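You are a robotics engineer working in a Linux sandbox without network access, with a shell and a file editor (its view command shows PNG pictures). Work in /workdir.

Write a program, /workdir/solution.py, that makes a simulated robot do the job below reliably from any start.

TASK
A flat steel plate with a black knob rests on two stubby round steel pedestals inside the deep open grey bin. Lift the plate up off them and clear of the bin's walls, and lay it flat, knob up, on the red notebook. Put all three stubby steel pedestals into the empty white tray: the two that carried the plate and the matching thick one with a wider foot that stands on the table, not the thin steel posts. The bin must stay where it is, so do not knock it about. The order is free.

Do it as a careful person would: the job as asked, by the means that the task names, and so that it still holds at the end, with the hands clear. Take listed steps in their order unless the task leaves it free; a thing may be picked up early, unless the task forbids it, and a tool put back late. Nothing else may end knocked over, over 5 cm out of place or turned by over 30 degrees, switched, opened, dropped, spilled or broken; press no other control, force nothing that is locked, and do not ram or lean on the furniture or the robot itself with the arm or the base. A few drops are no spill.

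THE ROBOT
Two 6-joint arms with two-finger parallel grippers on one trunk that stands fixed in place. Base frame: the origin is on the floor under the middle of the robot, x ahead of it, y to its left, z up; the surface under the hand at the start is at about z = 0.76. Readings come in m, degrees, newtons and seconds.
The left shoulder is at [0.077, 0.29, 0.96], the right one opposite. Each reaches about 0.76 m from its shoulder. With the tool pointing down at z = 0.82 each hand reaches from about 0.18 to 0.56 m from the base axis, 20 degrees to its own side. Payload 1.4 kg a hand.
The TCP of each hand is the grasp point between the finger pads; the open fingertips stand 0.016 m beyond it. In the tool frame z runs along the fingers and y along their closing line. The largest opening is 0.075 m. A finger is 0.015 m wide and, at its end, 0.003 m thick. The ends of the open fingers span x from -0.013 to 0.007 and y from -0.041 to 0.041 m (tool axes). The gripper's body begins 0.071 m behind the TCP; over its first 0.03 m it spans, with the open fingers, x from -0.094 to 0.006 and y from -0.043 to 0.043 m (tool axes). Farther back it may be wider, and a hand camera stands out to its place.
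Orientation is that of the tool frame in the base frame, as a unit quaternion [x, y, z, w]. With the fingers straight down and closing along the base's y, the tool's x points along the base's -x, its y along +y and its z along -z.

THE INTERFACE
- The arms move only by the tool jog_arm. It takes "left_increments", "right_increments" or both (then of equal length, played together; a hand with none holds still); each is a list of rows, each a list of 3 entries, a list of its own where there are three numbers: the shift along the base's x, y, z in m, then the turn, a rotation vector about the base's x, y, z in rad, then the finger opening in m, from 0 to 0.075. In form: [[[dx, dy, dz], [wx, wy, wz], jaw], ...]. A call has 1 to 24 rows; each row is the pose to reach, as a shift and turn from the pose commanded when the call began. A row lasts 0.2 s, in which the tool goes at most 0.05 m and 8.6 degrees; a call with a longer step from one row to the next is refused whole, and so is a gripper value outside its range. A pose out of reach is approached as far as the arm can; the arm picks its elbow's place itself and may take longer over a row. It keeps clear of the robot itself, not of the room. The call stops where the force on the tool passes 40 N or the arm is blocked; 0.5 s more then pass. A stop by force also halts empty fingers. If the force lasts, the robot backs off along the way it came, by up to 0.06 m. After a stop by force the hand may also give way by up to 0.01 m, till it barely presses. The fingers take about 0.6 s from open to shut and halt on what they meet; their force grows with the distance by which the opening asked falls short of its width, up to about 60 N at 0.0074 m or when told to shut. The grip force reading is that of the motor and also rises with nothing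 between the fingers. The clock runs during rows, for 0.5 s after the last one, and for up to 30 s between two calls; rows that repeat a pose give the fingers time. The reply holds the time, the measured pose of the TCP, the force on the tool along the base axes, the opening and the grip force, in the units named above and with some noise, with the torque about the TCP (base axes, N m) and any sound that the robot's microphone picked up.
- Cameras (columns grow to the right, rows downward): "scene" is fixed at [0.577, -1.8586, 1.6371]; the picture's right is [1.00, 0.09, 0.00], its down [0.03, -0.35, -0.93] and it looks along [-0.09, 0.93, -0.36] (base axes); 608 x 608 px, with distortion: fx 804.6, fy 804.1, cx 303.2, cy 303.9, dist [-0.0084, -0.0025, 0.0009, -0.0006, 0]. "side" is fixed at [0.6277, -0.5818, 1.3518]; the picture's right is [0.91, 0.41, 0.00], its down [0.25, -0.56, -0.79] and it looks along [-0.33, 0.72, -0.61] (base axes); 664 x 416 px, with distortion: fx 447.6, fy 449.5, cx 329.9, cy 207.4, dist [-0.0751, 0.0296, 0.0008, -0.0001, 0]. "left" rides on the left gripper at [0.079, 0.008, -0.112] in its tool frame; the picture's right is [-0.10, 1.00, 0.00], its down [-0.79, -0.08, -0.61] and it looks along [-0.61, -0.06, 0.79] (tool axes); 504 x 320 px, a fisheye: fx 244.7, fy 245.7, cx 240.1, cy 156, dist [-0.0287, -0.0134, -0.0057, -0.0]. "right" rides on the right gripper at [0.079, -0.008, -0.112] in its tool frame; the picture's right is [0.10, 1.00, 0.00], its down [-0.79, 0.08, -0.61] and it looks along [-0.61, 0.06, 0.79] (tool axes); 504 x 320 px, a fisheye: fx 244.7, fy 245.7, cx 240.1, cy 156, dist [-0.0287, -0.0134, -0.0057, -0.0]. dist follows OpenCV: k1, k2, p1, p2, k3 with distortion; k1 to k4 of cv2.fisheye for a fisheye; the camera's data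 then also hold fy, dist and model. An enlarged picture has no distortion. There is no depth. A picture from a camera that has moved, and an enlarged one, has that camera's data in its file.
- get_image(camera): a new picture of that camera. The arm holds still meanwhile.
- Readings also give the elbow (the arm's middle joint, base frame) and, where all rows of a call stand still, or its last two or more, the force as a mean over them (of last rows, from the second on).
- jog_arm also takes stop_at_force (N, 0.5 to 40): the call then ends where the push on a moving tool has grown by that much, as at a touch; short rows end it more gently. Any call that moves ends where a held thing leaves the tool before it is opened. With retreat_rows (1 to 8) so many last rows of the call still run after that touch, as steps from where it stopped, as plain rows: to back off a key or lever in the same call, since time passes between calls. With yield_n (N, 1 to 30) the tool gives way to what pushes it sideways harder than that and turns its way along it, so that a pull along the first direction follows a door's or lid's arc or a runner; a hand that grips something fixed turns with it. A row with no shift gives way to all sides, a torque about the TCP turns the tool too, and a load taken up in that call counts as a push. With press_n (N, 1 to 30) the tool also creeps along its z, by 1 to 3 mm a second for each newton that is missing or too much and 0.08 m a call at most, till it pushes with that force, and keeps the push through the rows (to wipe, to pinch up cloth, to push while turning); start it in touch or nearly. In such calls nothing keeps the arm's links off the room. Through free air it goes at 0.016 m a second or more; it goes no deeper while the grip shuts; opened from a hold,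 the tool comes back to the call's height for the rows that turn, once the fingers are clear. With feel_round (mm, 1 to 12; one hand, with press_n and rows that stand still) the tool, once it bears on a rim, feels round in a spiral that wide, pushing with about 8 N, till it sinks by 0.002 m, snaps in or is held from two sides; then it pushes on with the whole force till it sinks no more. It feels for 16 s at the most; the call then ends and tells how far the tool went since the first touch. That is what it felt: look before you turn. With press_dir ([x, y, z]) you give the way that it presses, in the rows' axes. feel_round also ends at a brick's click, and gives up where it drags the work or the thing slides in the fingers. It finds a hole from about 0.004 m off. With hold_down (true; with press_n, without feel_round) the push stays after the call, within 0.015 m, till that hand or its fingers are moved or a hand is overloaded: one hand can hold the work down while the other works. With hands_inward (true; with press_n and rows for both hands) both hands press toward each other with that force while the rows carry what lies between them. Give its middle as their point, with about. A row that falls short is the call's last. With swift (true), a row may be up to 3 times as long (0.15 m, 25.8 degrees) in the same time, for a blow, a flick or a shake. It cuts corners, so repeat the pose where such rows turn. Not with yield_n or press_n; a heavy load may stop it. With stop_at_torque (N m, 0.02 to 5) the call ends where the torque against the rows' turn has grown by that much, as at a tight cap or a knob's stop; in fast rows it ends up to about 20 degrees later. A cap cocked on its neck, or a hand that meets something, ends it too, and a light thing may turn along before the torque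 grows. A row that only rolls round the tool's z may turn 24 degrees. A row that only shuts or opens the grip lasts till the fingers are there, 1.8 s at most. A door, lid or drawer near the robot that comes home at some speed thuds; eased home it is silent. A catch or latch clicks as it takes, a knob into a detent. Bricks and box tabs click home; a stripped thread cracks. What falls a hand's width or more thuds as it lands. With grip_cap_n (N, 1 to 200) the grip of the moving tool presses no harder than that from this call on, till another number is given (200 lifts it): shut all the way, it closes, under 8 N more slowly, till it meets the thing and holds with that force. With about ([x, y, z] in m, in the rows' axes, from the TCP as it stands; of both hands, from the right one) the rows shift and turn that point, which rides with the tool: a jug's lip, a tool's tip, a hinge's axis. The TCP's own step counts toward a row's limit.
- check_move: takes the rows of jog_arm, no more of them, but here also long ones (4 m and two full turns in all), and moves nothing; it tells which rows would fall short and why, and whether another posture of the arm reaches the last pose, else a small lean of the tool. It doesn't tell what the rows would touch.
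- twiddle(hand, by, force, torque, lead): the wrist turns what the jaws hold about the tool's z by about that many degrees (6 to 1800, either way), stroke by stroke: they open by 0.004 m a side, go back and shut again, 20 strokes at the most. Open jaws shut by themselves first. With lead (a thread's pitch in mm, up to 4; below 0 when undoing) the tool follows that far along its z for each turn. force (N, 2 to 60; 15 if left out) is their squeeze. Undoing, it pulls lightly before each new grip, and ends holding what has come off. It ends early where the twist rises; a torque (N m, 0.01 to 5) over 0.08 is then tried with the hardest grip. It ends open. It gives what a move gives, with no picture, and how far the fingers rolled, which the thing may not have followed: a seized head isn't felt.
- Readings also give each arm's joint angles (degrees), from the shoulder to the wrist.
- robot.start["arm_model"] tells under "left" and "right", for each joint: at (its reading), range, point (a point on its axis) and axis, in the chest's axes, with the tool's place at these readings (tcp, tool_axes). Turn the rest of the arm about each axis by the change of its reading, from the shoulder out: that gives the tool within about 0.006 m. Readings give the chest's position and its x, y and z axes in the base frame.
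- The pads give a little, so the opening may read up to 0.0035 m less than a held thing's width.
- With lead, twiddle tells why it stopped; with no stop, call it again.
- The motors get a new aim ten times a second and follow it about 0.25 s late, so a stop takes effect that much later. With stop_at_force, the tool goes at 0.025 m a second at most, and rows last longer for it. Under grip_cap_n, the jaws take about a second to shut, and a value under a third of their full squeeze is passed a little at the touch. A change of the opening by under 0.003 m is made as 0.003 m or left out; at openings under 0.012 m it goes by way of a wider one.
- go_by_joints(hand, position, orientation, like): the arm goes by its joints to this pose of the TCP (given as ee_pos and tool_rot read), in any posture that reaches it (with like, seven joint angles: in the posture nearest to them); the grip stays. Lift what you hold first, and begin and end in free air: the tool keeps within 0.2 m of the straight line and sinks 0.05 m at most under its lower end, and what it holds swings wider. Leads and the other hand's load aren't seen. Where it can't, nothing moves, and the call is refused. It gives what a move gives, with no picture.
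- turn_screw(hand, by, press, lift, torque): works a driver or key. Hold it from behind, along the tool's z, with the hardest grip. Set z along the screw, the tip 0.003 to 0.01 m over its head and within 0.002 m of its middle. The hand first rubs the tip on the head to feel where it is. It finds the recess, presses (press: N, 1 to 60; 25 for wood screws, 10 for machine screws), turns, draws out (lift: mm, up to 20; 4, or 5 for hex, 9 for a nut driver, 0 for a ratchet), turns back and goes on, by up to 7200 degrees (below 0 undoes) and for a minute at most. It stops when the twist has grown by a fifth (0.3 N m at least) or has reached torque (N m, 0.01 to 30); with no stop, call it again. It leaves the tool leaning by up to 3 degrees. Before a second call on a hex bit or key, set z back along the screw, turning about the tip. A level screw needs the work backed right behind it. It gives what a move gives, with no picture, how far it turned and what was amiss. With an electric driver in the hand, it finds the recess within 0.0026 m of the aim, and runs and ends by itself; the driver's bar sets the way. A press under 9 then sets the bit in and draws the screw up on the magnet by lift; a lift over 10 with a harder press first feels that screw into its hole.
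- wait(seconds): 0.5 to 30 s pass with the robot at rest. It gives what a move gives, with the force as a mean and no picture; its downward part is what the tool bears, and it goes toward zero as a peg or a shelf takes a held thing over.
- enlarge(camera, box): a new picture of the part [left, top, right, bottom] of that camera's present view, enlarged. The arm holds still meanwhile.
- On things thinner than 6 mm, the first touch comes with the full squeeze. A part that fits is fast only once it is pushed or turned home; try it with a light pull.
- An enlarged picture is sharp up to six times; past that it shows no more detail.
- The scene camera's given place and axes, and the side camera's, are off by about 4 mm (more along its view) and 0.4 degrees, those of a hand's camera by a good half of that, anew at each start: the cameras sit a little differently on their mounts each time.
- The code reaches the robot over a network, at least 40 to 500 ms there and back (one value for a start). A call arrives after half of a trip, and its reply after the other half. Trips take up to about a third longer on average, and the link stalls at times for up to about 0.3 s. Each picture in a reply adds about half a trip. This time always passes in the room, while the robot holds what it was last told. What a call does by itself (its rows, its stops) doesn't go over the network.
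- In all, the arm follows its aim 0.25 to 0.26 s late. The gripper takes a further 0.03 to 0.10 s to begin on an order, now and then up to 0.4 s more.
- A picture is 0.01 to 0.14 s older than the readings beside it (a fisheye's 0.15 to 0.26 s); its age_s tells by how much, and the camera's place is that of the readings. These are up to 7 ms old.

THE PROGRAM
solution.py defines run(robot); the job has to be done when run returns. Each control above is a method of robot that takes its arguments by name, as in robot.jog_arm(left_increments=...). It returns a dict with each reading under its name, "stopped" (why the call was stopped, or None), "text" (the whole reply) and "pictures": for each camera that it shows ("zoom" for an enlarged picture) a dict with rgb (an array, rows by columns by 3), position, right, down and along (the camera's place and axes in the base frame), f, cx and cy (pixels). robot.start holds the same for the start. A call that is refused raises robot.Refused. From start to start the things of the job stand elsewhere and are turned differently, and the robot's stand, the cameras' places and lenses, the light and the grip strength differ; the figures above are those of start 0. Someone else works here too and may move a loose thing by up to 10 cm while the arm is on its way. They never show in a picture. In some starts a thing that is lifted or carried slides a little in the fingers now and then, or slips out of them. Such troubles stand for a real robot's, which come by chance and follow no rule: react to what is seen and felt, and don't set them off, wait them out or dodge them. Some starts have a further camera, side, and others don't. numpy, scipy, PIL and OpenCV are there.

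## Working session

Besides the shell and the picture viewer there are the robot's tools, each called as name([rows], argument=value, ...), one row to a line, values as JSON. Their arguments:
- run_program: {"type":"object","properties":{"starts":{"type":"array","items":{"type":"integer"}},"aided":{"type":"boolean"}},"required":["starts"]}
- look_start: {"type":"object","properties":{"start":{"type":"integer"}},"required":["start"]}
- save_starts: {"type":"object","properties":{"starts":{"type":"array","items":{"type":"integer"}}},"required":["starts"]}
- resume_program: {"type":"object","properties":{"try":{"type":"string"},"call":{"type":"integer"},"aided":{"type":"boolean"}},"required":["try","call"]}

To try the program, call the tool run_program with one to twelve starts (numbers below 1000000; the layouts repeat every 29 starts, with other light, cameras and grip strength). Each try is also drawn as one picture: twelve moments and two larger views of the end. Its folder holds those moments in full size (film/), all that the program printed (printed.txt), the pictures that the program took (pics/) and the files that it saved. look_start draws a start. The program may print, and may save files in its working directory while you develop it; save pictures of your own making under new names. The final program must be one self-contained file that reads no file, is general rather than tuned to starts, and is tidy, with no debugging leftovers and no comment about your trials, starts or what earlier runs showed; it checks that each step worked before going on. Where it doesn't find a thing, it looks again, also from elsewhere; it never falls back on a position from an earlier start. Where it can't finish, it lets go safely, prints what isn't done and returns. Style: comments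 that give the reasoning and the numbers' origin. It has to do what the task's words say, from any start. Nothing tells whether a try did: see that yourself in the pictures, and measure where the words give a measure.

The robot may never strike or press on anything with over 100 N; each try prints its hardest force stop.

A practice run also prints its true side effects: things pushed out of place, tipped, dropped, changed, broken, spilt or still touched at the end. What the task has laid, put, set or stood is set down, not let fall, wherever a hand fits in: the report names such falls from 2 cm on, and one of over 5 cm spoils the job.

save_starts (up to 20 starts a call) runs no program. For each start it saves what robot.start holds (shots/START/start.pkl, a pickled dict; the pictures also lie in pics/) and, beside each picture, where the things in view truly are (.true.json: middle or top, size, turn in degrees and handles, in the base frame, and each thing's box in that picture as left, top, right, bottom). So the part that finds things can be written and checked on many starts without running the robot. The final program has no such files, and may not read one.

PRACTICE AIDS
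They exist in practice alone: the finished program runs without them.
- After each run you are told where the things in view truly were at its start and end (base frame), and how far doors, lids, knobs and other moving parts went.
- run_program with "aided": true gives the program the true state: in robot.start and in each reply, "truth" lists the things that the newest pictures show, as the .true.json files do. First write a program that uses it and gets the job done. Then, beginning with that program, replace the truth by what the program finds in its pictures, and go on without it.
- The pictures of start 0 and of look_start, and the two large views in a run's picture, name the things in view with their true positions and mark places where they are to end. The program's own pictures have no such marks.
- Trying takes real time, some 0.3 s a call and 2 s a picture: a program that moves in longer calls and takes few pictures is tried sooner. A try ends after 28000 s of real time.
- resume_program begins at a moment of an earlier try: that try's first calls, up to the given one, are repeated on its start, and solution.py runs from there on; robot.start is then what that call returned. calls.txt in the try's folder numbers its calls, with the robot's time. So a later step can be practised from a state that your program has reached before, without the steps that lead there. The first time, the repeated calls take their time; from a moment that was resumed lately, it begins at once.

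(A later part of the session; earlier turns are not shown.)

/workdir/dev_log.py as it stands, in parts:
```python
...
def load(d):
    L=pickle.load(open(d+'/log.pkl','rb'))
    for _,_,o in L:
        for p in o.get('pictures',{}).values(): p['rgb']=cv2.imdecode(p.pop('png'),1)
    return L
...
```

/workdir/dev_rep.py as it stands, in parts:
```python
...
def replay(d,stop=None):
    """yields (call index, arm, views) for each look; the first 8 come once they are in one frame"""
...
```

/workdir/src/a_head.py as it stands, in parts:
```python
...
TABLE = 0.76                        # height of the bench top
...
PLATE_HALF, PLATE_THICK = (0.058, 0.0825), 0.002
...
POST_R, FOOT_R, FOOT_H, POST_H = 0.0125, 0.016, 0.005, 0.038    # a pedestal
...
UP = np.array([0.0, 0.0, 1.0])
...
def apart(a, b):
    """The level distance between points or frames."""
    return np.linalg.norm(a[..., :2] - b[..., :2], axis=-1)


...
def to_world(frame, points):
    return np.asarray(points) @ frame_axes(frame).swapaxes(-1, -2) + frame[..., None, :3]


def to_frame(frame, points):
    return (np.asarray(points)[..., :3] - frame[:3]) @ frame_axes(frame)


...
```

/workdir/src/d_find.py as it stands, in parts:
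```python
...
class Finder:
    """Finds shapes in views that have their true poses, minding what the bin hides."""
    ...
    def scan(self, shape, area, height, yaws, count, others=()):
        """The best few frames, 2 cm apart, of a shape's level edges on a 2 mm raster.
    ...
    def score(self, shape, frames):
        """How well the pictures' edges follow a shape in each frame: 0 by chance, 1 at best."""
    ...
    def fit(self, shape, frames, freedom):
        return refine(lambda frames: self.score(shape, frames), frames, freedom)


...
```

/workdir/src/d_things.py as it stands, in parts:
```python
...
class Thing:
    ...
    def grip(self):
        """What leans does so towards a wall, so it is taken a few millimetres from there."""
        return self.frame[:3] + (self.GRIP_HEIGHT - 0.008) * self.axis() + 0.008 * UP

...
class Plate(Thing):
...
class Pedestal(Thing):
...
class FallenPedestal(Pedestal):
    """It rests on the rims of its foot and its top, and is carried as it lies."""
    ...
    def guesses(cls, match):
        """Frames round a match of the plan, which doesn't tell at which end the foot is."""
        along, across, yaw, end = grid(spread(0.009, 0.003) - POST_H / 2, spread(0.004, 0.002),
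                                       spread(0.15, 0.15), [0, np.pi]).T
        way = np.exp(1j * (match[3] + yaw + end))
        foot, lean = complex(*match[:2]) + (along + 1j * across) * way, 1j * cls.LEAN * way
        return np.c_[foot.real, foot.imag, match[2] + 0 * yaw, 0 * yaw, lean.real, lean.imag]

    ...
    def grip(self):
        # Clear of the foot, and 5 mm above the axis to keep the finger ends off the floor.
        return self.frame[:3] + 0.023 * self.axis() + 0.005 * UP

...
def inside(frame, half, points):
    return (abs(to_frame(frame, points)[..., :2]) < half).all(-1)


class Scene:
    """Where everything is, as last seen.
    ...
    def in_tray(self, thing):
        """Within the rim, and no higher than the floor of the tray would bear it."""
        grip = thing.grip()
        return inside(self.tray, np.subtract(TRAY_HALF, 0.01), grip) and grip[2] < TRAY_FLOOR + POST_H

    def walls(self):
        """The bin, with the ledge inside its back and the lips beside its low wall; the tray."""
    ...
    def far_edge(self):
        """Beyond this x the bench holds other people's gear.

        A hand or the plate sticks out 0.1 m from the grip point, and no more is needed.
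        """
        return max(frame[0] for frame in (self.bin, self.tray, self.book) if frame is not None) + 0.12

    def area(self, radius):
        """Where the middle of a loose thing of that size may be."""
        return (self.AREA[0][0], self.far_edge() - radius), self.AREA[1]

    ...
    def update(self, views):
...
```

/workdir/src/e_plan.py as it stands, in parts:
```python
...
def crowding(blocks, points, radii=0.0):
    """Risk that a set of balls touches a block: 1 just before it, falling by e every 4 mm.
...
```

run_program(starts=[134,135,136,137,138,139,140,141,142,143])

```text
start 134: the program ran to its end; ended at 494 s after 307 calls; force stops 0; side effects: none; picture: runs/026_start134/film.png
truly, at the start (base frame, m): bath lid middle [0.45, -0.105, 0.816], turned -90.0 degrees; notebook middle [0.395, 0.32, 0.766], turned -23.0 degrees; drying tray top [0.46, 0.1, 0.761], turned 0.0 degrees; tall pedestal middle [0.318, 0.116, 0.779], turned -90.0 degrees; drying tray middle [0.46, 0.1, 0.769], turned 0.0 degrees; parts bin middle [0.45, -0.1, 0.822], turned 0.0 degrees; lid middle [0.62, 0.11, 0.81], turned -90.0 degrees; cured mirror middle [0.583, -0.5, 0.768], turned -98.0 degrees; crystal jar middle [0.62, 0.11, 0.786], turned -90.0 degrees; upper mirror knob middle [0.617, -0.332, 0.862], turned to 0.0 degrees (shut 0.0, open 120.0); thumbscrew middle [0.608, 0.033, 0.775], turned -90.0 degrees; lid middle [0.635, 0.285, 0.943], turned -90.0 degrees; lab beaker middle [0.635, 0.19, 0.807], turned -90.0 degrees; thumbscrew middle [0.608, -0.013, 0.775], turned -90.0 degrees; screw tray middle [0.62, 0.0, 0.771], turned -90.0 degrees; deionised water bottle middle [0.635, 0.285, 0.854], turned -90.0 degrees
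truly, at the end (base frame, m): bath lid middle [0.399, 0.318, 0.787], turned -113.0 degrees; notebook middle [0.395, 0.32, 0.766], turned -23.0 degrees; tall pedestal middle [0.42, 0.093, 0.783], turned -170.0 degrees; drying tray top [0.46, 0.1, 0.761], turned 0.0 degrees; tall pedestal middle [0.466, 0.104, 0.783], turned -160.0 degrees; tall pedestal middle [0.506, 0.099, 0.783], turned -46.0 degrees; cured mirror middle [0.583, -0.5, 0.768], turned -98.0 degrees; upper mirror knob middle [0.617, -0.332, 0.862], turned to 0.0 degrees (shut 0.0, open 120.0); lid middle [0.635, 0.285, 0.943], turned -90.0 degrees; hex key middle [0.585, -0.64, 0.762], turned -90.0 degrees; waveplate lever middle [0.664, -0.528, 0.854], turned to -0.0 degrees (shut 0.0, open 46.0)
truly, parts that move: upper mirror knob turns from 0 (shut) to 120 (open) degrees: 0 at the start, 0 to 0 on the way, 0 at the end; lower mirror knob turns from 0 (shut) to 120 (open) degrees: 0 at the start, 0 to 0 on the way, 0 at the end; waveplate lever turns from 0 (shut) to 46 (open) degrees: -0 at the start, -0 to -0 on the way, -0 at the end
442s Trouble: what is left is out of sight, or can't be gripped safely.
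Done: the plate lies on the notebook and three pedestals are in the tray.

start 135: the program ran to its end; ended at 533 s after 352 calls; force stops 0; side effects: none; picture: runs/026_start135/film.png
truly, at the start (base frame, m): bath lid middle [0.55, -0.155, 0.816], turned -90.0 degrees; notebook middle [0.521, 0.315, 0.766], turned 56.0 degrees; drying tray top [0.56, 0.05, 0.761], turned 0.0 degrees; tall pedestal middle [0.418, 0.01, 0.779], turned -160.0 degrees; drying tray middle [0.56, 0.05, 0.769], turned 0.0 degrees; parts bin middle [0.55, -0.15, 0.822], turned 0.0 degrees; lid middle [0.735, 0.235, 0.943], turned -90.0 degrees; lid middle [0.72, 0.06, 0.81], turned -90.0 degrees
truly, at the end (base frame, m): bath lid middle [0.529, 0.321, 0.787], turned 150.0 degrees; notebook middle [0.521, 0.315, 0.766], turned 56.0 degrees; tall pedestal middle [0.522, 0.053, 0.783], turned -156.0 degrees; drying tray top [0.561, 0.051, 0.761], turned 0.0 degrees; tall pedestal middle [0.571, 0.057, 0.783], turned -149.0 degrees; tall pedestal middle [0.609, 0.04, 0.783], turned -146.0 degrees
truly, parts that move: upper mirror knob turns from 0 (shut) to 120 (open) degrees: 0 at the start, 0 to 0 on the way, 0 at the end; lower mirror knob turns from 0 (shut) to 120 (open) degrees: 0 at the start, 0 to 0 on the way, 0 at the end
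Done: the plate lies on the notebook and three pedestals are in the tray.

start 136: the program ran to its end; ended at 625 s after 393 calls; force stops 0; side effects: none; picture: runs/026_start136/film.png
truly, at the start (base frame, m): bath lid middle [0.45, -0.205, 0.816], turned -90.0 degrees; notebook middle [0.471, 0.302, 0.766], turned 18.0 degrees; drying tray top [0.467, 0.069, 0.761], turned 174.0 degrees; tall pedestal middle [0.335, 0.101, 0.779], turned -74.0 degrees; drying tray middle [0.467, 0.069, 0.769], turned 174.0 degrees; lid middle [0.635, 0.185, 0.943], turned -90.0 degrees; parts bin middle [0.45, -0.2, 0.822], turned 0.0 degrees; upper mirror knob middle [0.617, -0.432, 0.862], turned to 0.0 degrees (shut 0.0, open 120.0); deionised water bottle middle [0.635, 0.185, 0.854], turned -90.0 degrees; lid middle [0.62, 0.01, 0.81], turned -90.0 degrees; lab beaker middle [0.635, 0.09, 0.807], turned -90.0 degrees; cured mirror middle [0.583, -0.6, 0.768], turned -98.0 degrees; crystal jar middle [0.62, 0.01, 0.786], turned -90.0 degrees; lower mirror knob middle [0.641, -0.408, 0.828], turned to 0.0 degrees (shut 0.0, open 120.0); doubling crystal middle [0.62, 0.01, 0.769], turned -70.0 degrees; thumbscrew middle [0.608, -0.067, 0.775], turned -90.0 degrees
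truly, at the end (base frame, m): bath lid middle [0.479, 0.301, 0.787], turned -72.0 degrees; notebook middle [0.471, 0.302, 0.766], turned 18.0 degrees; tall pedestal middle [0.421, 0.065, 0.783], turned -175.0 degrees; drying tray top [0.467, 0.069, 0.761], turned 174.0 degrees; tall pedestal middle [0.469, 0.063, 0.783], turned -87.0 degrees; tall pedestal middle [0.515, 0.064, 0.783], turned -37.0 degrees; upper mirror knob middle [0.617, -0.432, 0.862], turned to 0.0 degrees (shut 0.0, open 120.0); parts bin middle [0.45, -0.2, 0.822], turned 0.0 degrees; cured mirror middle [0.583, -0.6, 0.768], turned -98.0 degrees; lower mirror knob middle [0.641, -0.408, 0.828], turned to 0.0 degrees (shut 0.0, open 120.0); lid middle [0.635, 0.185, 0.943], turned -90.0 degrees
truly, parts that move: upper mirror knob turns from 0 (shut) to 120 (open) degrees: 0 at the start, 0 to 0 on the way, 0 at the end; lower mirror knob turns from 0 (shut) to 120 (open) degrees: 0 at the start, 0 to 0 on the way, 0 at the end; waveplate lever turns from 0 (shut) to 46 (open) degrees: -0 at the start, -0 to -0 on the way, -0 at the end
262s Trouble: the fingers missed the pedestal.
Done: the plate lies on the notebook and three pedestals are in the tray.

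start 137: the program ran to its end; ended at 569 s after 350 calls; force stops 0; side effects: none; picture: runs/026_start137/film.png
truly, at the start (base frame, m): bath lid middle [0.5, -0.105, 0.816], turned -90.0 degrees; notebook middle [0.439, 0.293, 0.766], turned -105.0 degrees; drying tray top [0.522, 0.092, 0.761], turned -2.0 degrees; tall pedestal middle [0.387, -0.021, 0.779], turned 129.0 degrees; drying tray middle [0.522, 0.092, 0.769], turned -2.0 degrees; parts bin middle [0.5, -0.1, 0.822], turned 0.0 degrees; lid middle [0.67, 0.11, 0.81], turned -90.0 degrees; lid middle [0.685, 0.285, 0.943], turned -90.0 degrees; crystal jar middle [0.67, 0.11, 0.786], turned -90.0 degrees; thumbscrew middle [0.658, 0.033, 0.775], turned -90.0 degrees; lab beaker middle [0.685, 0.19, 0.807], turned -90.0 degrees; thumbscrew middle [0.658, -0.013, 0.775], turned -90.0 degrees; deionised water bottle middle [0.685, 0.285, 0.854], turned -90.0 degrees; cured mirror middle [0.633, -0.5, 0.768], turned -98.0 degrees; screw tray middle [0.67, 0.0, 0.771], turned -90.0 degrees; upper mirror knob middle [0.667, -0.332, 0.862], turned to 0.0 degrees (shut 0.0, open 120.0)
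truly, at the end (base frame, m): bath lid middle [0.446, 0.285, 0.787], turned -25.0 degrees; notebook middle [0.439, 0.293, 0.766], turned -105.0 degrees; tall pedestal middle [0.481, 0.098, 0.783], turned -173.0 degrees; drying tray top [0.522, 0.092, 0.761], turned -2.0 degrees; tall pedestal middle [0.526, 0.094, 0.783], turned -160.0 degrees; tall pedestal middle [0.57, 0.088, 0.783], turned 128.0 degrees
truly, parts that move: upper mirror knob turns from 0 (shut) to 120 (open) degrees: 0 at the start, 0 to 0 on the way, 0 at the end; lower mirror knob turns from 0 (shut) to 120 (open) degrees: 0 at the start, 0 to 0 on the way, 0 at the end
190s Trouble: the right arm stopped in row 1 (right hand): the held thing left the tool; the commanded pose is now the measured one.
Done: the plate lies on the notebook and three pedestals are in the tray.

start 138: the program ran to its end; ended at 626 s after 404 calls; force stops 0; side effects: none; picture: runs/026_start138/film.png
truly, at the start (base frame, m): bath lid middle [0.55, -0.105, 0.816], turned -90.0 degrees; notebook middle [0.553, 0.298, 0.766], turned 114.0 degrees; drying tray top [0.56, 0.1, 0.761], turned 0.0 degrees; tall pedestal middle [0.43, -0.007, 0.779], turned 16.0 degrees; drying tray middle [0.56, 0.1, 0.769], turned 0.0 degrees; parts bin middle [0.55, -0.1, 0.822], turned 0.0 degrees
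truly, at the end (base frame, m): bath lid middle [0.557, 0.299, 0.787], turned -155.0 degrees; notebook middle [0.553, 0.298, 0.766], turned 114.0 degrees; tall pedestal middle [0.559, 0.102, 0.783], turned -150.0 degrees; drying tray top [0.56, 0.1, 0.761], turned 0.0 degrees; tall pedestal middle [0.512, 0.105, 0.783], turned 172.0 degrees; tall pedestal middle [0.61, 0.096, 0.783], turned 11.0 degrees
truly, parts that move: upper mirror knob turns from 0 (shut) to 120 (open) degrees: 0 at the start, 0 to 0 on the way, 0 at the end; lower mirror knob turns from 0 (shut) to 120 (open) degrees: 0 at the start, 0 to 0 on the way, 0 at the end
246s Trouble: the pedestal is no longer there.
Done: the plate lies on the notebook and three pedestals are in the tray.

start 139: the program ran to its end; ended at 550 s after 350 calls; force stops 0; side effects: none; picture: runs/026_start139/film.png
truly, at the start (base frame, m): bath lid middle [0.5, -0.155, 0.816], turned -90.0 degrees; notebook middle [0.477, 0.306, 0.766], turned -177.0 degrees; drying tray top [0.51, 0.05, 0.761], turned 0.0 degrees; tall pedestal middle [0.387, 0.16, 0.779], turned 139.0 degrees; drying tray middle [0.51, 0.05, 0.769], turned 0.0 degrees; lid middle [0.685, 0.235, 0.943], turned -90.0 degrees; parts bin middle [0.5, -0.15, 0.822], turned 0.0 degrees; upper mirror knob middle [0.667, -0.382, 0.862], turned to 0.0 degrees (shut 0.0, open 120.0); cured mirror middle [0.633, -0.55, 0.768], turned -98.0 degrees; deionised water bottle middle [0.685, 0.235, 0.854], turned -90.0 degrees; lid middle [0.67, 0.06, 0.81], turned -90.0 degrees; lab beaker middle [0.685, 0.14, 0.807], turned -90.0 degrees; crystal jar middle [0.67, 0.06, 0.786], turned -90.0 degrees
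truly, at the end (base frame, m): bath lid middle [0.48, 0.304, 0.787], turned 95.0 degrees; notebook middle [0.477, 0.306, 0.766], turned -177.0 degrees; tall pedestal middle [0.471, 0.042, 0.783], turned -174.0 degrees; drying tray top [0.511, 0.05, 0.761], turned 0.0 degrees; tall pedestal middle [0.513, 0.05, 0.783], turned -159.0 degrees; tall pedestal middle [0.557, 0.049, 0.783], turned 159.0 degrees; upper mirror knob middle [0.667, -0.382, 0.862], turned to 0.0 degrees (shut 0.0, open 120.0); cured mirror middle [0.633, -0.55, 0.768], turned -98.0 degrees; parts bin middle [0.5, -0.15, 0.822], turned 0.0 degrees
truly, parts that move: upper mirror knob turns from 0 (shut) to 120 (open) degrees: 0 at the start, 0 to 0 on the way, 0 at the end; lower mirror knob turns from 0 (shut) to 120 (open) degrees: 0 at the start, 0 to 0 on the way, 0 at the end
Done: the plate lies on the notebook and three pedestals are in the tray.

start 140: the program ran to its end; ended at 608 s after 400 calls; force stops 0; side effects: none; picture: runs/026_start140/film.png
truly, at the start (base frame, m): bath lid middle [0.5, -0.205, 0.816], turned -90.0 degrees; notebook middle [0.508, 0.172, 0.766], turned 79.0 degrees; drying tray top [0.5, 0.003, 0.761], turned 176.0 degrees; tall pedestal middle [0.38, 0.04, 0.779], turned -27.0 degrees; drying tray middle [0.5, 0.003, 0.769], turned 176.0 degrees; lid middle [0.685, 0.185, 0.943], turned -90.0 degrees; parts bin middle [0.5, -0.2, 0.822], turned 0.0 degrees; deionised water bottle middle [0.685, 0.185, 0.854], turned -90.0 degrees; lid middle [0.67, 0.01, 0.81], turned -90.0 degrees; lab beaker middle [0.685, 0.09, 0.807], turned -90.0 degrees; crystal jar middle [0.67, 0.01, 0.786], turned -90.0 degrees; thumbscrew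 middle [0.658, -0.067, 0.775], turned -90.0 degrees; upper mirror knob middle [0.667, -0.432, 0.862], turned to 0.0 degrees (shut 0.0, open 120.0)
truly, at the end (base frame, m): bath lid middle [0.513, 0.174, 0.787], turned 167.0 degrees; notebook middle [0.508, 0.172, 0.766], turned 79.0 degrees; tall pedestal middle [0.455, 0.008, 0.783], turned -169.0 degrees; drying tray top [0.501, 0.003, 0.761], turned 176.0 degrees; tall pedestal middle [0.504, 0.006, 0.783], turned -157.0 degrees; tall pedestal middle [0.548, -0.004, 0.783], turned -16.0 degrees; parts bin middle [0.5, -0.2, 0.822], turned 0.0 degrees; upper mirror knob middle [0.667, -0.432, 0.862], turned to 0.0 degrees (shut 0.0, open 120.0)
truly, parts that move: upper mirror knob turns from 0 (shut) to 120 (open) degrees: 0 at the start, 0 to 0 on the way, 0 at the end; lower mirror knob turns from 0 (shut) to 120 (open) degrees: 0 at the start, 0 to 0 on the way, 0 at the end
355s Trouble: the right arm stopped in row 1 (right hand): the held thing left the tool; the commanded pose is now the measured one.
Done: the plate lies on the notebook and three pedestals are in the tray.

start 141: the program ran to its end; ended at 516 s after 344 calls; force stops 0; side effects: none; picture: runs/026_start141/film.png
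truly, at the start (base frame, m): bath lid middle [0.5, -0.205, 0.816], turned -90.0 degrees; notebook middle [0.457, 0.22, 0.766], turned -85.0 degrees; drying tray top [0.521, 0.019, 0.761], turned 177.0 degrees; tall pedestal middle [0.384, -0.006, 0.779], turned -28.0 degrees; drying tray middle [0.521, 0.019, 0.769], turned 177.0 degrees; lid middle [0.685, 0.185, 0.943], turned -90.0 degrees; deionised water bottle middle [0.685, 0.185, 0.854], turned -90.0 degrees; lid middle [0.67, 0.01, 0.81], turned -90.0 degrees; lab beaker middle [0.685, 0.09, 0.807], turned -90.0 degrees; parts bin middle [0.5, -0.2, 0.822], turned 0.0 degrees; crystal jar middle [0.67, 0.01, 0.786], turned -90.0 degrees; upper mirror knob middle [0.667, -0.432, 0.862], turned to 0.0 degrees (shut 0.0, open 120.0); cured mirror middle [0.633, -0.6, 0.768], turned -98.0 degrees
truly, at the end (base frame, m): bath lid middle [0.461, 0.217, 0.787], turned -176.0 degrees; notebook middle [0.457, 0.22, 0.766], turned -85.0 degrees; tall pedestal middle [0.481, 0.015, 0.783], turned -169.0 degrees; drying tray top [0.522, 0.019, 0.761], turned 177.0 degrees; tall pedestal middle [0.523, 0.021, 0.783], turned -160.0 degrees; tall pedestal middle [0.571, 0.014, 0.783], turned 22.0 degrees; parts bin middle [0.5, -0.2, 0.822], turned 0.0 degrees; upper mirror knob middle [0.667, -0.432, 0.862], turned to 0.0 degrees (shut 0.0, open 120.0)
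truly, parts that move: upper mirror knob turns from 0 (shut) to 120 (open) degrees: 0 at the start, 0 to 0 on the way, 0 at the end; lower mirror knob turns from 0 (shut) to 120 (open) degrees: 0 at the start, 0 to 0 on the way, 0 at the end
Done: the plate lies on the notebook and three pedestals are in the tray.

start 142: the program ran to its end; ended at 609 s after 380 calls; force stops 0; side effects: none; picture: runs/026_start142/film.png
truly, at the start (base frame, m): bath lid middle [0.5, -0.155, 0.816], turned -90.0 degrees; notebook middle [0.44, 0.277, 0.766], turned 5.0 degrees; drying tray top [0.53, 0.07, 0.761], turned -4.0 degrees; tall pedestal middle [0.39, -0.023, 0.779], turned 56.0 degrees; drying tray middle [0.53, 0.07, 0.769], turned -4.0 degrees; parts bin middle [0.5, -0.15, 0.822], turned 0.0 degrees; lid middle [0.685, 0.235, 0.943], turned -90.0 degrees; lid middle [0.67, 0.06, 0.81], turned -90.0 degrees; deionised water bottle middle [0.685, 0.235, 0.854], turned -90.0 degrees; lab beaker middle [0.685, 0.14, 0.807], turned -90.0 degrees; crystal jar middle [0.67, 0.06, 0.786], turned -90.0 degrees; thumbscrew middle [0.658, -0.017, 0.775], turned -90.0 degrees; upper mirror knob middle [0.667, -0.382, 0.862], turned to 0.0 degrees (shut 0.0, open 120.0); cured mirror middle [0.633, -0.55, 0.768], turned -98.0 degrees; thumbscrew middle [0.658, -0.063, 0.775], turned -90.0 degrees
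truly, at the end (base frame, m): bath lid middle [0.446, 0.276, 0.787], turned -85.0 degrees; notebook middle [0.44, 0.277, 0.766], turned 5.0 degrees; tall pedestal middle [0.487, 0.066, 0.783], turned -174.0 degrees; drying tray top [0.531, 0.07, 0.761], turned -4.0 degrees; tall pedestal middle [0.533, 0.062, 0.783], turned -160.0 degrees; tall pedestal middle [0.577, 0.066, 0.783], turned 86.0 degrees; upper mirror knob middle [0.667, -0.382, 0.862], turned to 0.0 degrees (shut 0.0, open 120.0); parts bin middle [0.5, -0.15, 0.822], turned 0.0 degrees; cured mirror middle [0.633, -0.55, 0.768], turned -98.0 degrees
truly, parts that move: upper mirror knob turns from 0 (shut) to 120 (open) degrees: 0 at the start, 0 to 0 on the way, 0 at the end; lower mirror knob turns from 0 (shut) to 120 (open) degrees: 0 at the start, 0 to 0 on the way, 0 at the end
472s Trouble: the pedestal is no longer there.
Done: the plate lies on the notebook and three pedestals are in the tray.

start 143: the program ran to its end; ended at 421 s after 280 calls; force stops 0; side effects: none; picture: runs/026_start143/film.png
truly, at the start (base frame, m): bath lid middle [0.45, -0.105, 0.816], turned -90.0 degrees; notebook middle [0.377, 0.296, 0.766], turned 10.0 degrees; drying tray top [0.485, 0.099, 0.761], turned -10.0 degrees; tall pedestal middle [0.318, 0.1, 0.779], turned 88.0 degrees; parts bin middle [0.45, -0.1, 0.822], turned 0.0 degrees; drying tray middle [0.485, 0.099, 0.769], turned -10.0 degrees; long optical post middle [0.61, -0.12, 0.803], turned -90.0 degrees; short optical post middle [0.61, -0.16, 0.791], turned -90.0 degrees; post rack middle [0.61, -0.18, 0.773], turned -90.0 degrees; thumbscrew middle [0.608, -0.013, 0.775], turned -90.0 degrees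; lid middle [0.635, 0.285, 0.943], turned -90.0 degrees; thumbscrew middle [0.632, -0.036, 0.775], turned -90.0 degrees; screw tray middle [0.62, 0.0, 0.771], turned -90.0 degrees; thumbscrew middle [0.608, 0.033, 0.775], turned -90.0 degrees; upper mirror knob middle [0.617, -0.332, 0.862], turned to 0.0 degrees (shut 0.0, open 120.0); lid middle [0.62, 0.11, 0.81], turned -90.0 degrees
truly, at the end (base frame, m): bath lid middle [0.393, 0.296, 0.787], turned -80.0 degrees; notebook middle [0.377, 0.296, 0.766], turned 10.0 degrees; tall pedestal middle [0.443, 0.096, 0.783], turned -175.0 degrees; drying tray top [0.485, 0.099, 0.761], turned -10.0 degrees; tall pedestal middle [0.491, 0.1, 0.783], turned -165.0 degrees; tall pedestal middle [0.533, 0.101, 0.783], turned 143.0 degrees; upper mirror knob middle [0.617, -0.332, 0.862], turned to 0.0 degrees (shut 0.0, open 120.0); cured mirror middle [0.583, -0.5, 0.768], turned -98.0 degrees; lid middle [0.635, 0.285, 0.943], turned -90.0 degrees; waveplate lever middle [0.664, -0.528, 0.854], turned to -0.0 degrees (shut 0.0, open 46.0); lower mirror knob middle [0.641, -0.308, 0.828], turned to 0.0 degrees (shut 0.0, open 120.0); hex key middle [0.585, -0.64, 0.762], turned -90.0 degrees; parts bin middle [0.45, -0.1, 0.822], turned 0.0 degrees; deionised water bottle middle [0.635, 0.285, 0.854], turned -90.0 degrees
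truly, parts that move: upper mirror knob turns from 0 (shut) to 120 (open) degrees: 0 at the start, 0 to 0 on the way, 0 at the end; lower mirror knob turns from 0 (shut) to 120 (open) degrees: 0 at the start, 0 to 0 on the way, 0 at the end; waveplate lever turns from 0 (shut) to 46 (open) degrees: -0 at the start, -0 to -0 on the way, -0 at the end
Done: the plate lies on the notebook and three pedestals are in the tray.
```

```bash
cd /workdir; ls runs/026_start134; for s in 134; do echo == $s; grep -v "lock\|creep\|down \|cells\|open " runs/026_start$s/notes.txt | tail -48 | cut -c1-170; done
```

```text
calls.txt
film
film.png
log.pkl
notes.txt
pics
printed.txt
solution.py
== 134
   hover 6 0.46 [ 0. -1.]
   at [-0.6  0.2 -2.1  2.3 -3.7  1.9]
   grip 0.024 53.9 [ 0.   0.1 -1.4  2.1 -2.3  0.5]
   across 0.024 [-2.5 -2.4 11.2  9.   3.8 11.8]
   bin 0.47 [ 0.4623 -0.0879  0.76   -0.004 ]
   notebook 0.48 [0.4126 0.3333 0.76   2.7453]
   plate 0.21 0.09 [0.3978 0.3126 0.7966 2.7409 0.     0.    ]
   plate 0.52 0.54 [0.4115 0.3311 0.7736 2.7359 0.     0.    ]
   tray 0.47 [0.4743 0.1131 0.76   0.0016]
   Pedestal 0.5 [0.3305 0.1291 0.7611 0.     0.     0.    ]
   Pedestal 0.49 [0.4785 0.1172 0.764  0.     0.     0.    ]
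   Pedestal 0.39 [0.432  0.1064 0.7638 0.     0.     0.    ]
   Pedestal 0.5 [0.3305 0.1291 0.7611 0.     0.     0.    ]
   Pedestal 0.49 [0.4785 0.1172 0.764  0.     0.     0.    ]
   Pedestal 0.39 [0.432  0.1064 0.7638 0.     0.     0.    ]
   choice pedestal [(0.44, 0.13), (0.6, 0.13)]
347s CARRY left Pedestal [  0.33    0.129   0.789 -50.004  24.002   0.   ] [ 0.518  0.113  0.793 -5.    28.002  0.   ] 0.13
   hover 6 0.55 [0. 0.]
   at [-0.2  0.6 -0.2  4.1 -2.5  0.1]
   grip 0.0237 54.4 [ 0.5  0.2 -0.7  5.   0.3  3.3]
   across 0.0237 [ -1.5  -3.3  10.3 -11.    9.5 -10.6]
   bin 0.46 [ 0.462  -0.0878  0.76   -0.0003]
   notebook 0.46 [0.4124 0.3334 0.76   2.7454]
   plate 0.24 0.14 [0.3976 0.3122 0.797  2.7407 0.     0.    ]
   plate 0.47 0.59 [0.4117 0.3302 0.7724 2.7249 0.     0.    ]
   tray 0.44 [0.4748 0.1133 0.76   0.0013]
   Pedestal 0.42 [0.4784 0.117  0.7641 0.     0.     0.    ]
   Pedestal 0.39 [0.432  0.1063 0.7638 0.     0.     0.    ]
   Pedestal 0.35 [0.5186 0.1124 0.7641 0.     0.     0.    ]
   Pedestal 0.42 [0.4784 0.117  0.7641 0.     0.     0.    ]
   Pedestal 0.39 [0.432  0.1063 0.7638 0.     0.     0.    ]
   FallenPedestal 0.37 [ 0.5916 -0.1281  0.7774  0.      0.2474 -1.8635]
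   Pedestal 0.35 [0.5186 0.1124 0.7641 0.     0.     0.    ]
   choice pedestal [(inf, inf), (inf, inf)]
   choice pedestal [(inf, inf), (inf, inf)]
442s Trouble: what is left is out of sight, or can't be gripped safely.
   bin 0.48 [ 0.4618 -0.0883  0.76   -0.0029]
   notebook 0.46 [0.412  0.3336 0.76   2.7518]
   plate 0.22 0.1 [0.3958 0.3098 0.8007 2.7378 0.     0.    ]
   plate 0.47 0.56 [0.4113 0.3309 0.7737 2.7351 0.     0.    ]
   tray 0.49 [ 0.4736  0.1133  0.76   -0.0007]
   Pedestal 0.41 [0.4782 0.1173 0.7645 0.     0.     0.    ]
   Pedestal 0.39 [0.432  0.106  0.7637 0.     0.     0.    ]
   Pedestal 0.33 [0.5178 0.1123 0.7647 0.     0.     0.    ]
   Pedestal 0.41 [0.4782 0.1173 0.7645 0.     0.     0.    ]
   Pedestal 0.39 [0.432  0.106  0.7637 0.     0.     0.    ]
   Pedestal 0.33 [0.5178 0.1123 0.7647 0.     0.     0.    ]
Done: the plate lies on the notebook and three pedestals are in the tray.
```

```bash
cd /workdir; for s in 136 138 142; do echo == $s; grep -v "lock\|creep\|down \|cells\|open \|bin \|notebook\|tray \|choice" runs/026_start$s/notes.txt | grep -B9 -A9 Trouble | cut -c1-150; done
```

```text
== 136
   Pedestal 0.43 [ 0.4373 -0.1872  0.7652  0.      0.      0.    ]
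   Pedestal 0.41 [ 0.4375 -0.2366  0.7634  0.      0.      0.    ]
   Pedestal 0.51 [0.3228 0.1142 0.7612 0.     0.     0.    ]
   Pedestal 0.43 [ 0.4373 -0.1872  0.7652  0.      0.      0.    ]
   Pedestal 0.41 [ 0.4375 -0.2366  0.7634  0.      0.      0.    ]
231s CARRY right Pedestal [ 0.437 -0.187  0.793 90.007 16.001  0.   ] [ 0.454  0.072  0.793 45.003 20.001  0.   ] 0.02
   hover 6 0.46 [-1. -2.]
   at [-0.4 -0.3 -0.8  0.9 -2.8  3.1]
   grip 0.0 30.6 [-0.5 -0.6 -1.6 -4.7 -2.9  3.8]
262s Trouble: the fingers missed the pedestal.
   plate 0.26 0.14 [0.4442 0.2921 0.8023 0.3055 0.     0.    ]
   plate 0.53 0.52 [0.4664 0.3139 0.7734 0.3231 0.     0.    ]
   Pedestal 0.46 [ 0.4307 -0.1081  0.7646  0.      0.      0.    ]
   Pedestal 0.46 [0.3228 0.1137 0.7604 0.     0.     0.    ]
   Pedestal 0.43 [ 0.4376 -0.237   0.7643  0.      0.      0.    ]
   Pedestal 0.24 [ 0.2692 -0.4397  0.7654  0.      0.      0.    ]
   Pedestal 0.46 [ 0.4307 -0.1081  0.7646  0.      0.      0.    ]
   Pedestal 0.46 [0.3228 0.1137 0.7604 0.     0.     0.    ]
   Pedestal 0.43 [ 0.4376 -0.237   0.7643  0.      0.      0.    ]
== 138
   Pedestal 0.46 [ 0.5373 -0.1112  0.7641  0.      0.      0.    ]
   Pedestal 0.41 [ 0.6219 -0.0411  0.7564  0.      0.      0.    ]
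   Pedestal 0.41 [ 0.5362 -0.1624  0.7649  0.      0.      0.    ]
   Pedestal 0.48 [ 0.4178 -0.0187  0.7608  0.      0.      0.    ]
   Pedestal 0.46 [ 0.5373 -0.1112  0.7641  0.      0.      0.    ]
   Pedestal 0.41 [ 0.6219 -0.0411  0.7564  0.      0.      0.    ]
   Pedestal 0.41 [ 0.5362 -0.1624  0.7649  0.      0.      0.    ]
223s CARRY right Pedestal [ 0.537 -0.111  0.792 85.006 36.003  0.   ] [ 0.549  0.088  0.793 25.002 40.003  0.   ] 0.1
   hover 6 0.02 [-8. -8.]
246s Trouble: the pedestal is no longer there.
   plate 0.2 0.08 [0.5217 0.2665 0.7969 2.0037 0.     0.    ]
   plate 0.51 0.45 [0.5433 0.2862 0.7732 2.0049 0.     0.    ]
   Pedestal 0.48 [ 0.5762 -0.0365  0.7653  0.      0.      0.    ]
   Pedestal 0.45 [ 0.4175 -0.019   0.7605  0.      0.      0.    ]
   Pedestal 0.44 [ 0.5371 -0.162   0.7653  0.      0.      0.    ]
   Pedestal 0.48 [ 0.5762 -0.0365  0.7653  0.      0.      0.    ]
   Pedestal 0.45 [ 0.4175 -0.019   0.7605  0.      0.      0.    ]
   Pedestal 0.44 [ 0.5371 -0.162   0.7653  0.      0.      0.    ]
285s CARRY right Pedestal [ 0.537 -0.162  0.793 85.006 36.003  0.   ] [ 0.549  0.088  0.793 25.002 40.003  0.   ] 0.05
== 142
   plate 0.48 0.54 [0.4337 0.2643 0.7724 0.101  0.     0.    ]
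   Pedestal 0.49 [0.5208 0.0504 0.764  0.     0.     0.    ]
   Pedestal 0.48 [ 0.3779 -0.0346  0.7608  0.      0.      0.    ]
   Pedestal 0.4 [0.4741 0.054  0.7638 0.     0.     0.    ]
   Pedestal 0.49 [0.5208 0.0504 0.764  0.     0.     0.    ]
   Pedestal 0.48 [ 0.3779 -0.0346  0.7608  0.      0.      0.    ]
   Pedestal 0.4 [0.4741 0.054  0.7638 0.     0.     0.    ]
445s CARRY left Pedestal [  0.378  -0.035   0.789 -25.002  44.003   0.   ] [ 0.563  0.055  0.793  5.    40.003  0.   ] 0.1
   hover 6 0.07 [ 2. -7.]
472s Trouble: the pedestal is no longer there.
   plate 0.24 0.16 [0.4221 0.2442 0.7982 0.0971 0.     0.    ]
   plate 0.5 0.56 [0.4336 0.2635 0.7727 0.0968 0.     0.    ]
   Pedestal 0.52 [0.3981 0.0542 0.7611 0.     0.     0.    ]
   Pedestal 0.45 [0.5206 0.0505 0.764  0.     0.     0.    ]
   Pedestal 0.39 [0.4735 0.054  0.7643 0.     0.     0.    ]
   Pedestal 0.52 [0.3981 0.0542 0.7611 0.     0.     0.    ]
   Pedestal 0.45 [0.5206 0.0505 0.764  0.     0.     0.    ]
   Pedestal 0.39 [0.4735 0.054  0.7643 0.     0.     0.    ]
511s CARRY left Pedestal [  0.398   0.054   0.789 -30.002  28.002   0.   ] [ 0.563  0.056  0.792  0.    28.002  0.   ] 0.09
```

```bash
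cd /workdir; nproc; free -m; du -sh runs/026_start134/log.pkl; cat dev_log.py; cat > dev_q16.py <<'E'
"""all pedestal candidates (standing and fallen) of the surveys of logs, with their scores view by view"""
from dev_rep import *
import dev_rep,re
out=sys.argv[1];rows=[]
for d in sys.argv[2:]:
    print=dev_rep.print=lambda *a:None
    S=Scene();G=[];n=0
    try:
      for i,a,vs in replay(d):
        if vs[0].jaw<.07: G=[];continue
        G.append(vs)
        if len(G)<8: continue
        V=[v for g in G for v in g if len(g[0].holes)];T=[t for g in G for t in g[0].truth];G=[];n+=1
        try: S.update(V)
        except Trouble: continue
        F=Finder(V,S.bin);area=S.area(.02);fits=[]
        for m in F.scan(Pedestal.SHAPE,area,TABLE+.002,[0],10):
            s,f=F.fit(Pedestal.SHAPE,m[None],[.0015]*3+[0]*3);fits.append((s,'P',f))
        for m in F.scan(FallenPedestal.PLAN,area,TABLE+FOOT_R+.002,S.HALF_TURN[::4],15):
            s,f=F.fit(Pedestal.SHAPE,FallenPedestal.guesses(m),[.001]*3+[0,.04,.04]);fits.append((s,'F',f))
        C=[]
        for s,k,f in fits:
            if s<.2: continue
            pv=[]
            for v in V:
                g=Finder([v],S.bin);g.DOUBT=1e6;t=1e6*g.score(Pedestal.SHAPE,f[None])[0];g.DOUBT=1.0;t1=g.score(Pedestal.SHAPE,f[None])[0]
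                pv.append((t,t/t1-1 if abs(t1)>1e-9 else 0,v.call,v.side=='left'))
            C.append((s,k,f,np.array(pv)))
        B=[t for t in T if t['name']=='parts bin']
        P=[np.array(t['centre']) for t in T if t['name']=='tall pedestal' and 'centre' in t]
        rows.append(dict(run=d[5:],n=n,call=i,C=C,bin=S.bin,tray=S.tray,book=S.book,plate=S.plate.frame,B=B[:1] and B[0]['centre'],P=P))
    except Exception as e: builtins.print(d,repr(e))
    pickle.dump(rows,open(out,'wb'))
E
export OMP_NUM_THREADS=1 OPENBLAS_NUM_THREADS=1; time timeout 500 python3 dev_q16.py /tmp/s0.pkl runs/026_start134
```

```text
2
               total        used        free      shared  buff/cache   available
Mem:            3984         365        3269          13         596        3618
Swap:              0           0           0
30M	runs/026_start134/log.pkl
import pickle,cv2,numpy as np,glob
def load(d):
    L=pickle.load(open(d+'/log.pkl','rb'))
    for _,_,o in L:
        for p in o.get('pictures',{}).values(): p['rgb']=cv2.imdecode(p.pop('png'),1)
    return L
def source(parts='abcdefg'):
    return ''.join(open(f).read() for f in sorted(glob.glob('src/*.py')) if f[4] in parts)
real	2m23.934s
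user	2m19.167s
sys	0m1.326s
```

```bash
cd /workdir; export OMP_NUM_THREADS=1 OPENBLAS_NUM_THREADS=1; ls -d runs/0{19,20,21,23,24,25,26}_*/log.pkl | sed 's,/log.pkl,,' > /tmp/all.txt; wc -l /tmp/all.txt; tr '\n' ' ' < /tmp/all.txt; mkdir -p /tmp/st; cp -r src /tmp/src_at_stats; (cat /tmp/all.txt | sort -r | xargs -P 2 -I{} sh -c 'python3 dev_q16.py /tmp/st/$(basename {}).pkl {}' > /tmp/st.log 2>&1; echo finished)
```

```text
45 /tmp/all.txt
runs/019_start19 runs/019_start4 runs/019_start7 runs/020_start11 runs/020_start19 runs/020_start7 runs/021_start13 runs/021_start21 runs/021_start7 runs/023_start100 runs/023_start102 runs/023_start109 runs/024_start110 runs/024_start111 runs/024_start112 runs/024_start113 runs/024_start114 runs/024_start115 runs/024_start116 runs/024_start117 runs/024_start118 runs/024_start119 runs/024_start120 runs/024_start121 runs/025_start122 runs/025_start123 runs/025_start124 runs/025_start125 runs/025_start126 runs/025_start127 runs/025_start128 runs/025_start129 runs/025_start130 runs/025_start131 runs/025_start133 runs/026_start134 runs/026_start135 runs/026_start136 runs/026_start137 runs/026_start138 runs/026_start139 runs/026_start140 runs/026_start141 runs/026_start142 runs/026_start143 
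Still running in the background as job /tmp/bash_jobs.1000/b9d7f10a31f3 (pid 10274).
```

```bash
cd /workdir; cat > dev_q17.py <<'E'
"""label the candidates of dev_q16"""
from dev_rep import *
import re
def table():
    out=[]
    for f in sorted(glob.glob('/tmp/st/*.pkl')):
        rows=pickle.load(open(f,'rb'))
        if not rows: continue
        notes=open('runs/'+rows[0]['run']+'/notes.txt').read() if os.path.exists('runs/'+rows[0]['run']+'/notes.txt') else ''
        picks=[np.array(m.split()[:2],float) for m in re.findall(r'CARRY \w+ \w*Pedestal \[([^\]]*)\][^\n]*\n(?:   (?:hover|\[|at)[^\n]*\n)*   grip 0\.0[23]',notes)]
        off=None
        for r in rows:
            S=Scene();S.bin,S.tray,S.book,S.plate=r['bin'],r['tray'],r['book'],Plate(r['plate'])
            if len(r['B']) and off is None: off=S.bin[:2]-r['B'][:2]
            found=[]
            for s,k,fr,pv in sorted(r['C'],key=lambda c:-c[0]):
                t=(Pedestal if k=='P' else FallenPedestal)(fr);g=t.grip()
                if inside(S.plate.frame,PLATE_HALF,g): continue
                core=to_world(fr,np.outer([POST_R,POST_H-POST_R],UP));gap=-4*np.log(max(crowding([b],core) for b in S.walls()))
                if gap<8.5 or any(np.linalg.norm(g-o)<.026 for o in found): continue
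                found.append(g)
                if off is not None and r['P']: true=min(np.linalg.norm(p[:2]+off-core.mean(0)[:2]) for p in r['P'])<.01
                else: true=bool(S.in_tray(t)) and s>.27 or any(apart(p,g)<.012 for p in picks)
                out.append(dict(run=r['run'],n=r['n'],k=k,s=s,f=fr,pv=pv,gap=gap,true=bool(true),w=pv[:,1].sum(),rank=len(found),rel=to_frame(S.bin,fr),tray=bool(S.in_tray(t)),far=S.far_edge()-fr[0]))
    return out
fmt=lambda c:'%-13s %d %s t%d r%d s%.2f w%.2f gap%3.0f z%4.0f bin(%4.0f %4.0f) far%.0f %s'%(c['run'],c['n'],c['k'],c['true'],c['rank'],c['s'],c['w'],c['gap'],1e3*(c['f'][2]-TABLE),*1e3*c['rel'][:2],1e3*c['far'],'tray'*c['tray'])
if __name__=='__main__':
    T=table();P=builtins.print
    P(len(T),len({c['run'] for c in T}))
    P('false');[P(' ',fmt(c)) for c in sorted([c for c in T if not c['true']],key=lambda c:-c['s'])[:40]]
    P('true low');[P(' ',fmt(c)) for c in sorted([c for c in T if c['true']],key=lambda c:c['s'])[:14]]
    P('true light');[P(' ',fmt(c)) for c in sorted([c for c in T if c['true']],key=lambda c:c['w'])[:10]]
E
ls /tmp/st; cat /tmp/st.log; python3 dev_q17.py
```

```text
025_start127.pkl
025_start128.pkl
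025_start129.pkl
025_start130.pkl
025_start131.pkl
025_start133.pkl
026_start134.pkl
026_start135.pkl
026_start136.pkl
026_start137.pkl
026_start138.pkl
026_start139.pkl
026_start140.pkl
026_start141.pkl
026_start142.pkl
026_start143.pkl
429 16
false
  026_start142  4 P t0 r2 s0.49 w5.07 gap 36 z  -1 bin(-109  127) far261 
  026_start142  2 P t0 r1 s0.49 w5.44 gap 37 z   1 bin(-110  128) far262 
  026_start142  5 P t0 r2 s0.48 w5.53 gap 37 z   1 bin(-110  128) far261 
  026_start142  1 P t0 r1 s0.48 w4.89 gap 35 z   0 bin(-109  127) far261 
  026_start142  3 P t0 r1 s0.47 w4.19 gap 35 z  -1 bin(-108  127) far260 
  026_start138  3 P t0 r2 s0.46 w3.04 gap 70 z   4 bin(   0    2) far132 
  026_start136  2 P t0 r2 s0.45 w2.99 gap 70 z   4 bin(   0    1) far146 
  026_start138  2 P t0 r2 s0.45 w2.92 gap 70 z   4 bin(   0    2) far131 
  026_start136  3 P t0 r2 s0.43 w2.74 gap 70 z   5 bin(   0    1) far146 
  025_start130  2 P t0 r2 s0.43 w2.97 gap 70 z   5 bin(  -0    2) far137 
  026_start138  3 P t0 r3 s0.41 w0.55 gap  9 z  -4 bin(  85   72) far47 
  026_start139  3 F t0 r4 s0.39 w3.14 gap230 z  17 bin(-103  480) far234 
  025_start133  3 F t0 r4 s0.38 w2.84 gap223 z  19 bin(-108  473) far236 
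  025_start130  6 F t0 r3 s0.37 w4.91 gap 20 z  18 bin(  51   62) far86 
  026_start134  5 F t0 r3 s0.37 w0.28 gap 30 z  17 bin( 130  -40) far3 
  026_start139  3 F t0 r5 s0.36 w3.15 gap178 z  18 bin(-101  427) far232 
  026_start134  2 F t0 r4 s0.35 w1.33 gap240 z  17 bin(-167  464) far300 
  026_start134  1 F t0 r2 s0.34 w0.24 gap 21 z  19 bin( 121   61) far10 
  026_start134  1 F t0 r3 s0.34 w0.74 gap 22 z  20 bin( 122   91) far10 
  025_start130  7 F t0 r3 s0.32 w3.85 gap 26 z  19 bin(  45   52) far91 
  026_start138  7 F t0 r4 s0.32 w1.54 gap 11 z  14 bin( -72   84) far203 
  025_start133  3 F t0 r5 s0.32 w2.61 gap128 z  18 bin(-114  369) far242 
  025_start133  3 F t0 r6 s0.31 w2.50 gap103 z  17 bin(-114  340) far242 
  026_start138  4 F t0 r4 s0.31 w0.60 gap 80 z  16 bin(-115 -179) far246 
  026_start137  2 F t0 r4 s0.31 w2.42 gap219 z  14 bin(-115  450) far257 
  026_start143  1 F t0 r2 s0.30 w1.15 gap 32 z  17 bin( 133  -27) far23 
  026_start135  3 F t0 r4 s0.30 w1.01 gap323 z  17 bin(-150  565) far281 
  025_start131  6 F t0 r4 s0.30 w0.33 gap390 z  17 bin(-154  633) far285 
  025_start131  1 F t0 r2 s0.30 w2.43 gap 11 z  19 bin( -70  101) far202 
  026_start135  2 F t0 r4 s0.29 w1.77 gap 20 z  17 bin( -25  -77) far156 
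  026_start138  6 F t0 r4 s0.29 w1.42 gap 11 z  17 bin( -72   81) far203 
  026_start140  3 F t0 r4 s0.29 w2.20 gap 97 z  18 bin(-106  346) far237 
  026_start143  1 F t0 r3 s0.29 w1.95 gap 62 z  18 bin( 136   85) far19 
  026_start136  4 F t0 r4 s0.29 w0.27 gap136 z  17 bin(-186 -224) far332 
  026_start138  5 F t0 r4 s0.29 w1.42 gap 11 z  15 bin( -72   83) far203 
  026_start138  2 F t0 r4 s0.28 w1.36 gap 14 z  14 bin( -69  -19) far200 
  026_start138  2 F t0 r5 s0.28 w1.20 gap 11 z  18 bin( -72   78) far202 
  025_start133  4 F t0 r4 s0.28 w2.69 gap  9 z  14 bin( -36   22) far168 
  025_start131  5 F t0 r4 s0.28 w0.39 gap389 z  13 bin(-151  632) far283 
  026_start138  3 F t0 r5 s0.28 w1.21 gap 12 z  19 bin( -71   77) far203 
true low
  025_start130  9 F t1 r3 s0.31 w5.79 gap 22 z  21 bin(  41  229) far96 tray
  025_start130  8 F t1 r3 s0.32 w3.50 gap 29 z  19 bin(  43   46) far94 
  026_start134  6 P t1 r3 s0.33 w5.89 gap 28 z   5 bin(  55  201) far76 tray
  026_start140  7 P t1 r3 s0.33 w5.89 gap 25 z   5 bin(  48  198) far83 tray
  026_start137  6 P t1 r3 s0.33 w5.61 gap 26 z   5 bin(  69  190) far74 tray
  025_start130  9 P t1 r2 s0.34 w5.80 gap 42 z   4 bin(  22  213) far114 tray
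  026_start141  5 P t1 r3 s0.35 w6.49 gap 31 z   4 bin( -19  216) far162 tray
  026_start143  5 P t1 r3 s0.35 w6.23 gap 27 z   4 bin(  82  202) far74 tray
  026_start140  6 P t1 r3 s0.35 w7.26 gap 26 z   5 bin( -45  209) far175 tray
  025_start129  5 P t1 r3 s0.35 w6.77 gap 28 z   5 bin( -42  204) far164 tray
  025_start131  6 P t1 r3 s0.35 w5.85 gap 29 z   4 bin(  55  202) far77 tray
  026_start134  5 P t1 r4 s0.35 w5.70 gap 28 z   4 bin(  57  200) far76 tray
  025_start129  6 P t1 r3 s0.35 w6.91 gap 28 z   4 bin( -43  203) far164 tray
  026_start136  7 P t1 r3 s0.36 w5.89 gap 25 z   5 bin(  64  265) far81 tray
true light
  026_start143  1 P t1 r1 s0.47 w1.96 gap 89 z  -0 bin(-132  200) far287 
  026_start139  1 P t1 r1 s0.52 w2.09 gap 74 z   1 bin(-113  311) far244 
  026_start139  3 P t1 r1 s0.56 w2.40 gap 74 z   1 bin(-113  310) far244 
  025_start130  4 P t1 r2 s0.47 w2.48 gap 59 z   5 bin( -12   53) far149 
  025_start133  3 P t1 r1 s0.50 w2.52 gap 70 z   6 bin(  -0    1) far131 
  025_start133  2 P t1 r1 s0.49 w2.62 gap 70 z   5 bin(  -1    2) far132 
  026_start143  3 P t1 r3 s0.40 w2.68 gap 90 z   0 bin(-132  200) far288 
  026_start143  2 P t1 r1 s0.44 w2.76 gap 89 z   0 bin(-131  200) far287 
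  025_start128  3 P t1 r3 s0.41 w2.79 gap 65 z   4 bin(   1  -48) far139 
  025_start128  3 P t1 r2 s0.45 w2.79 gap 70 z   4 bin(   1    2) far139 
```

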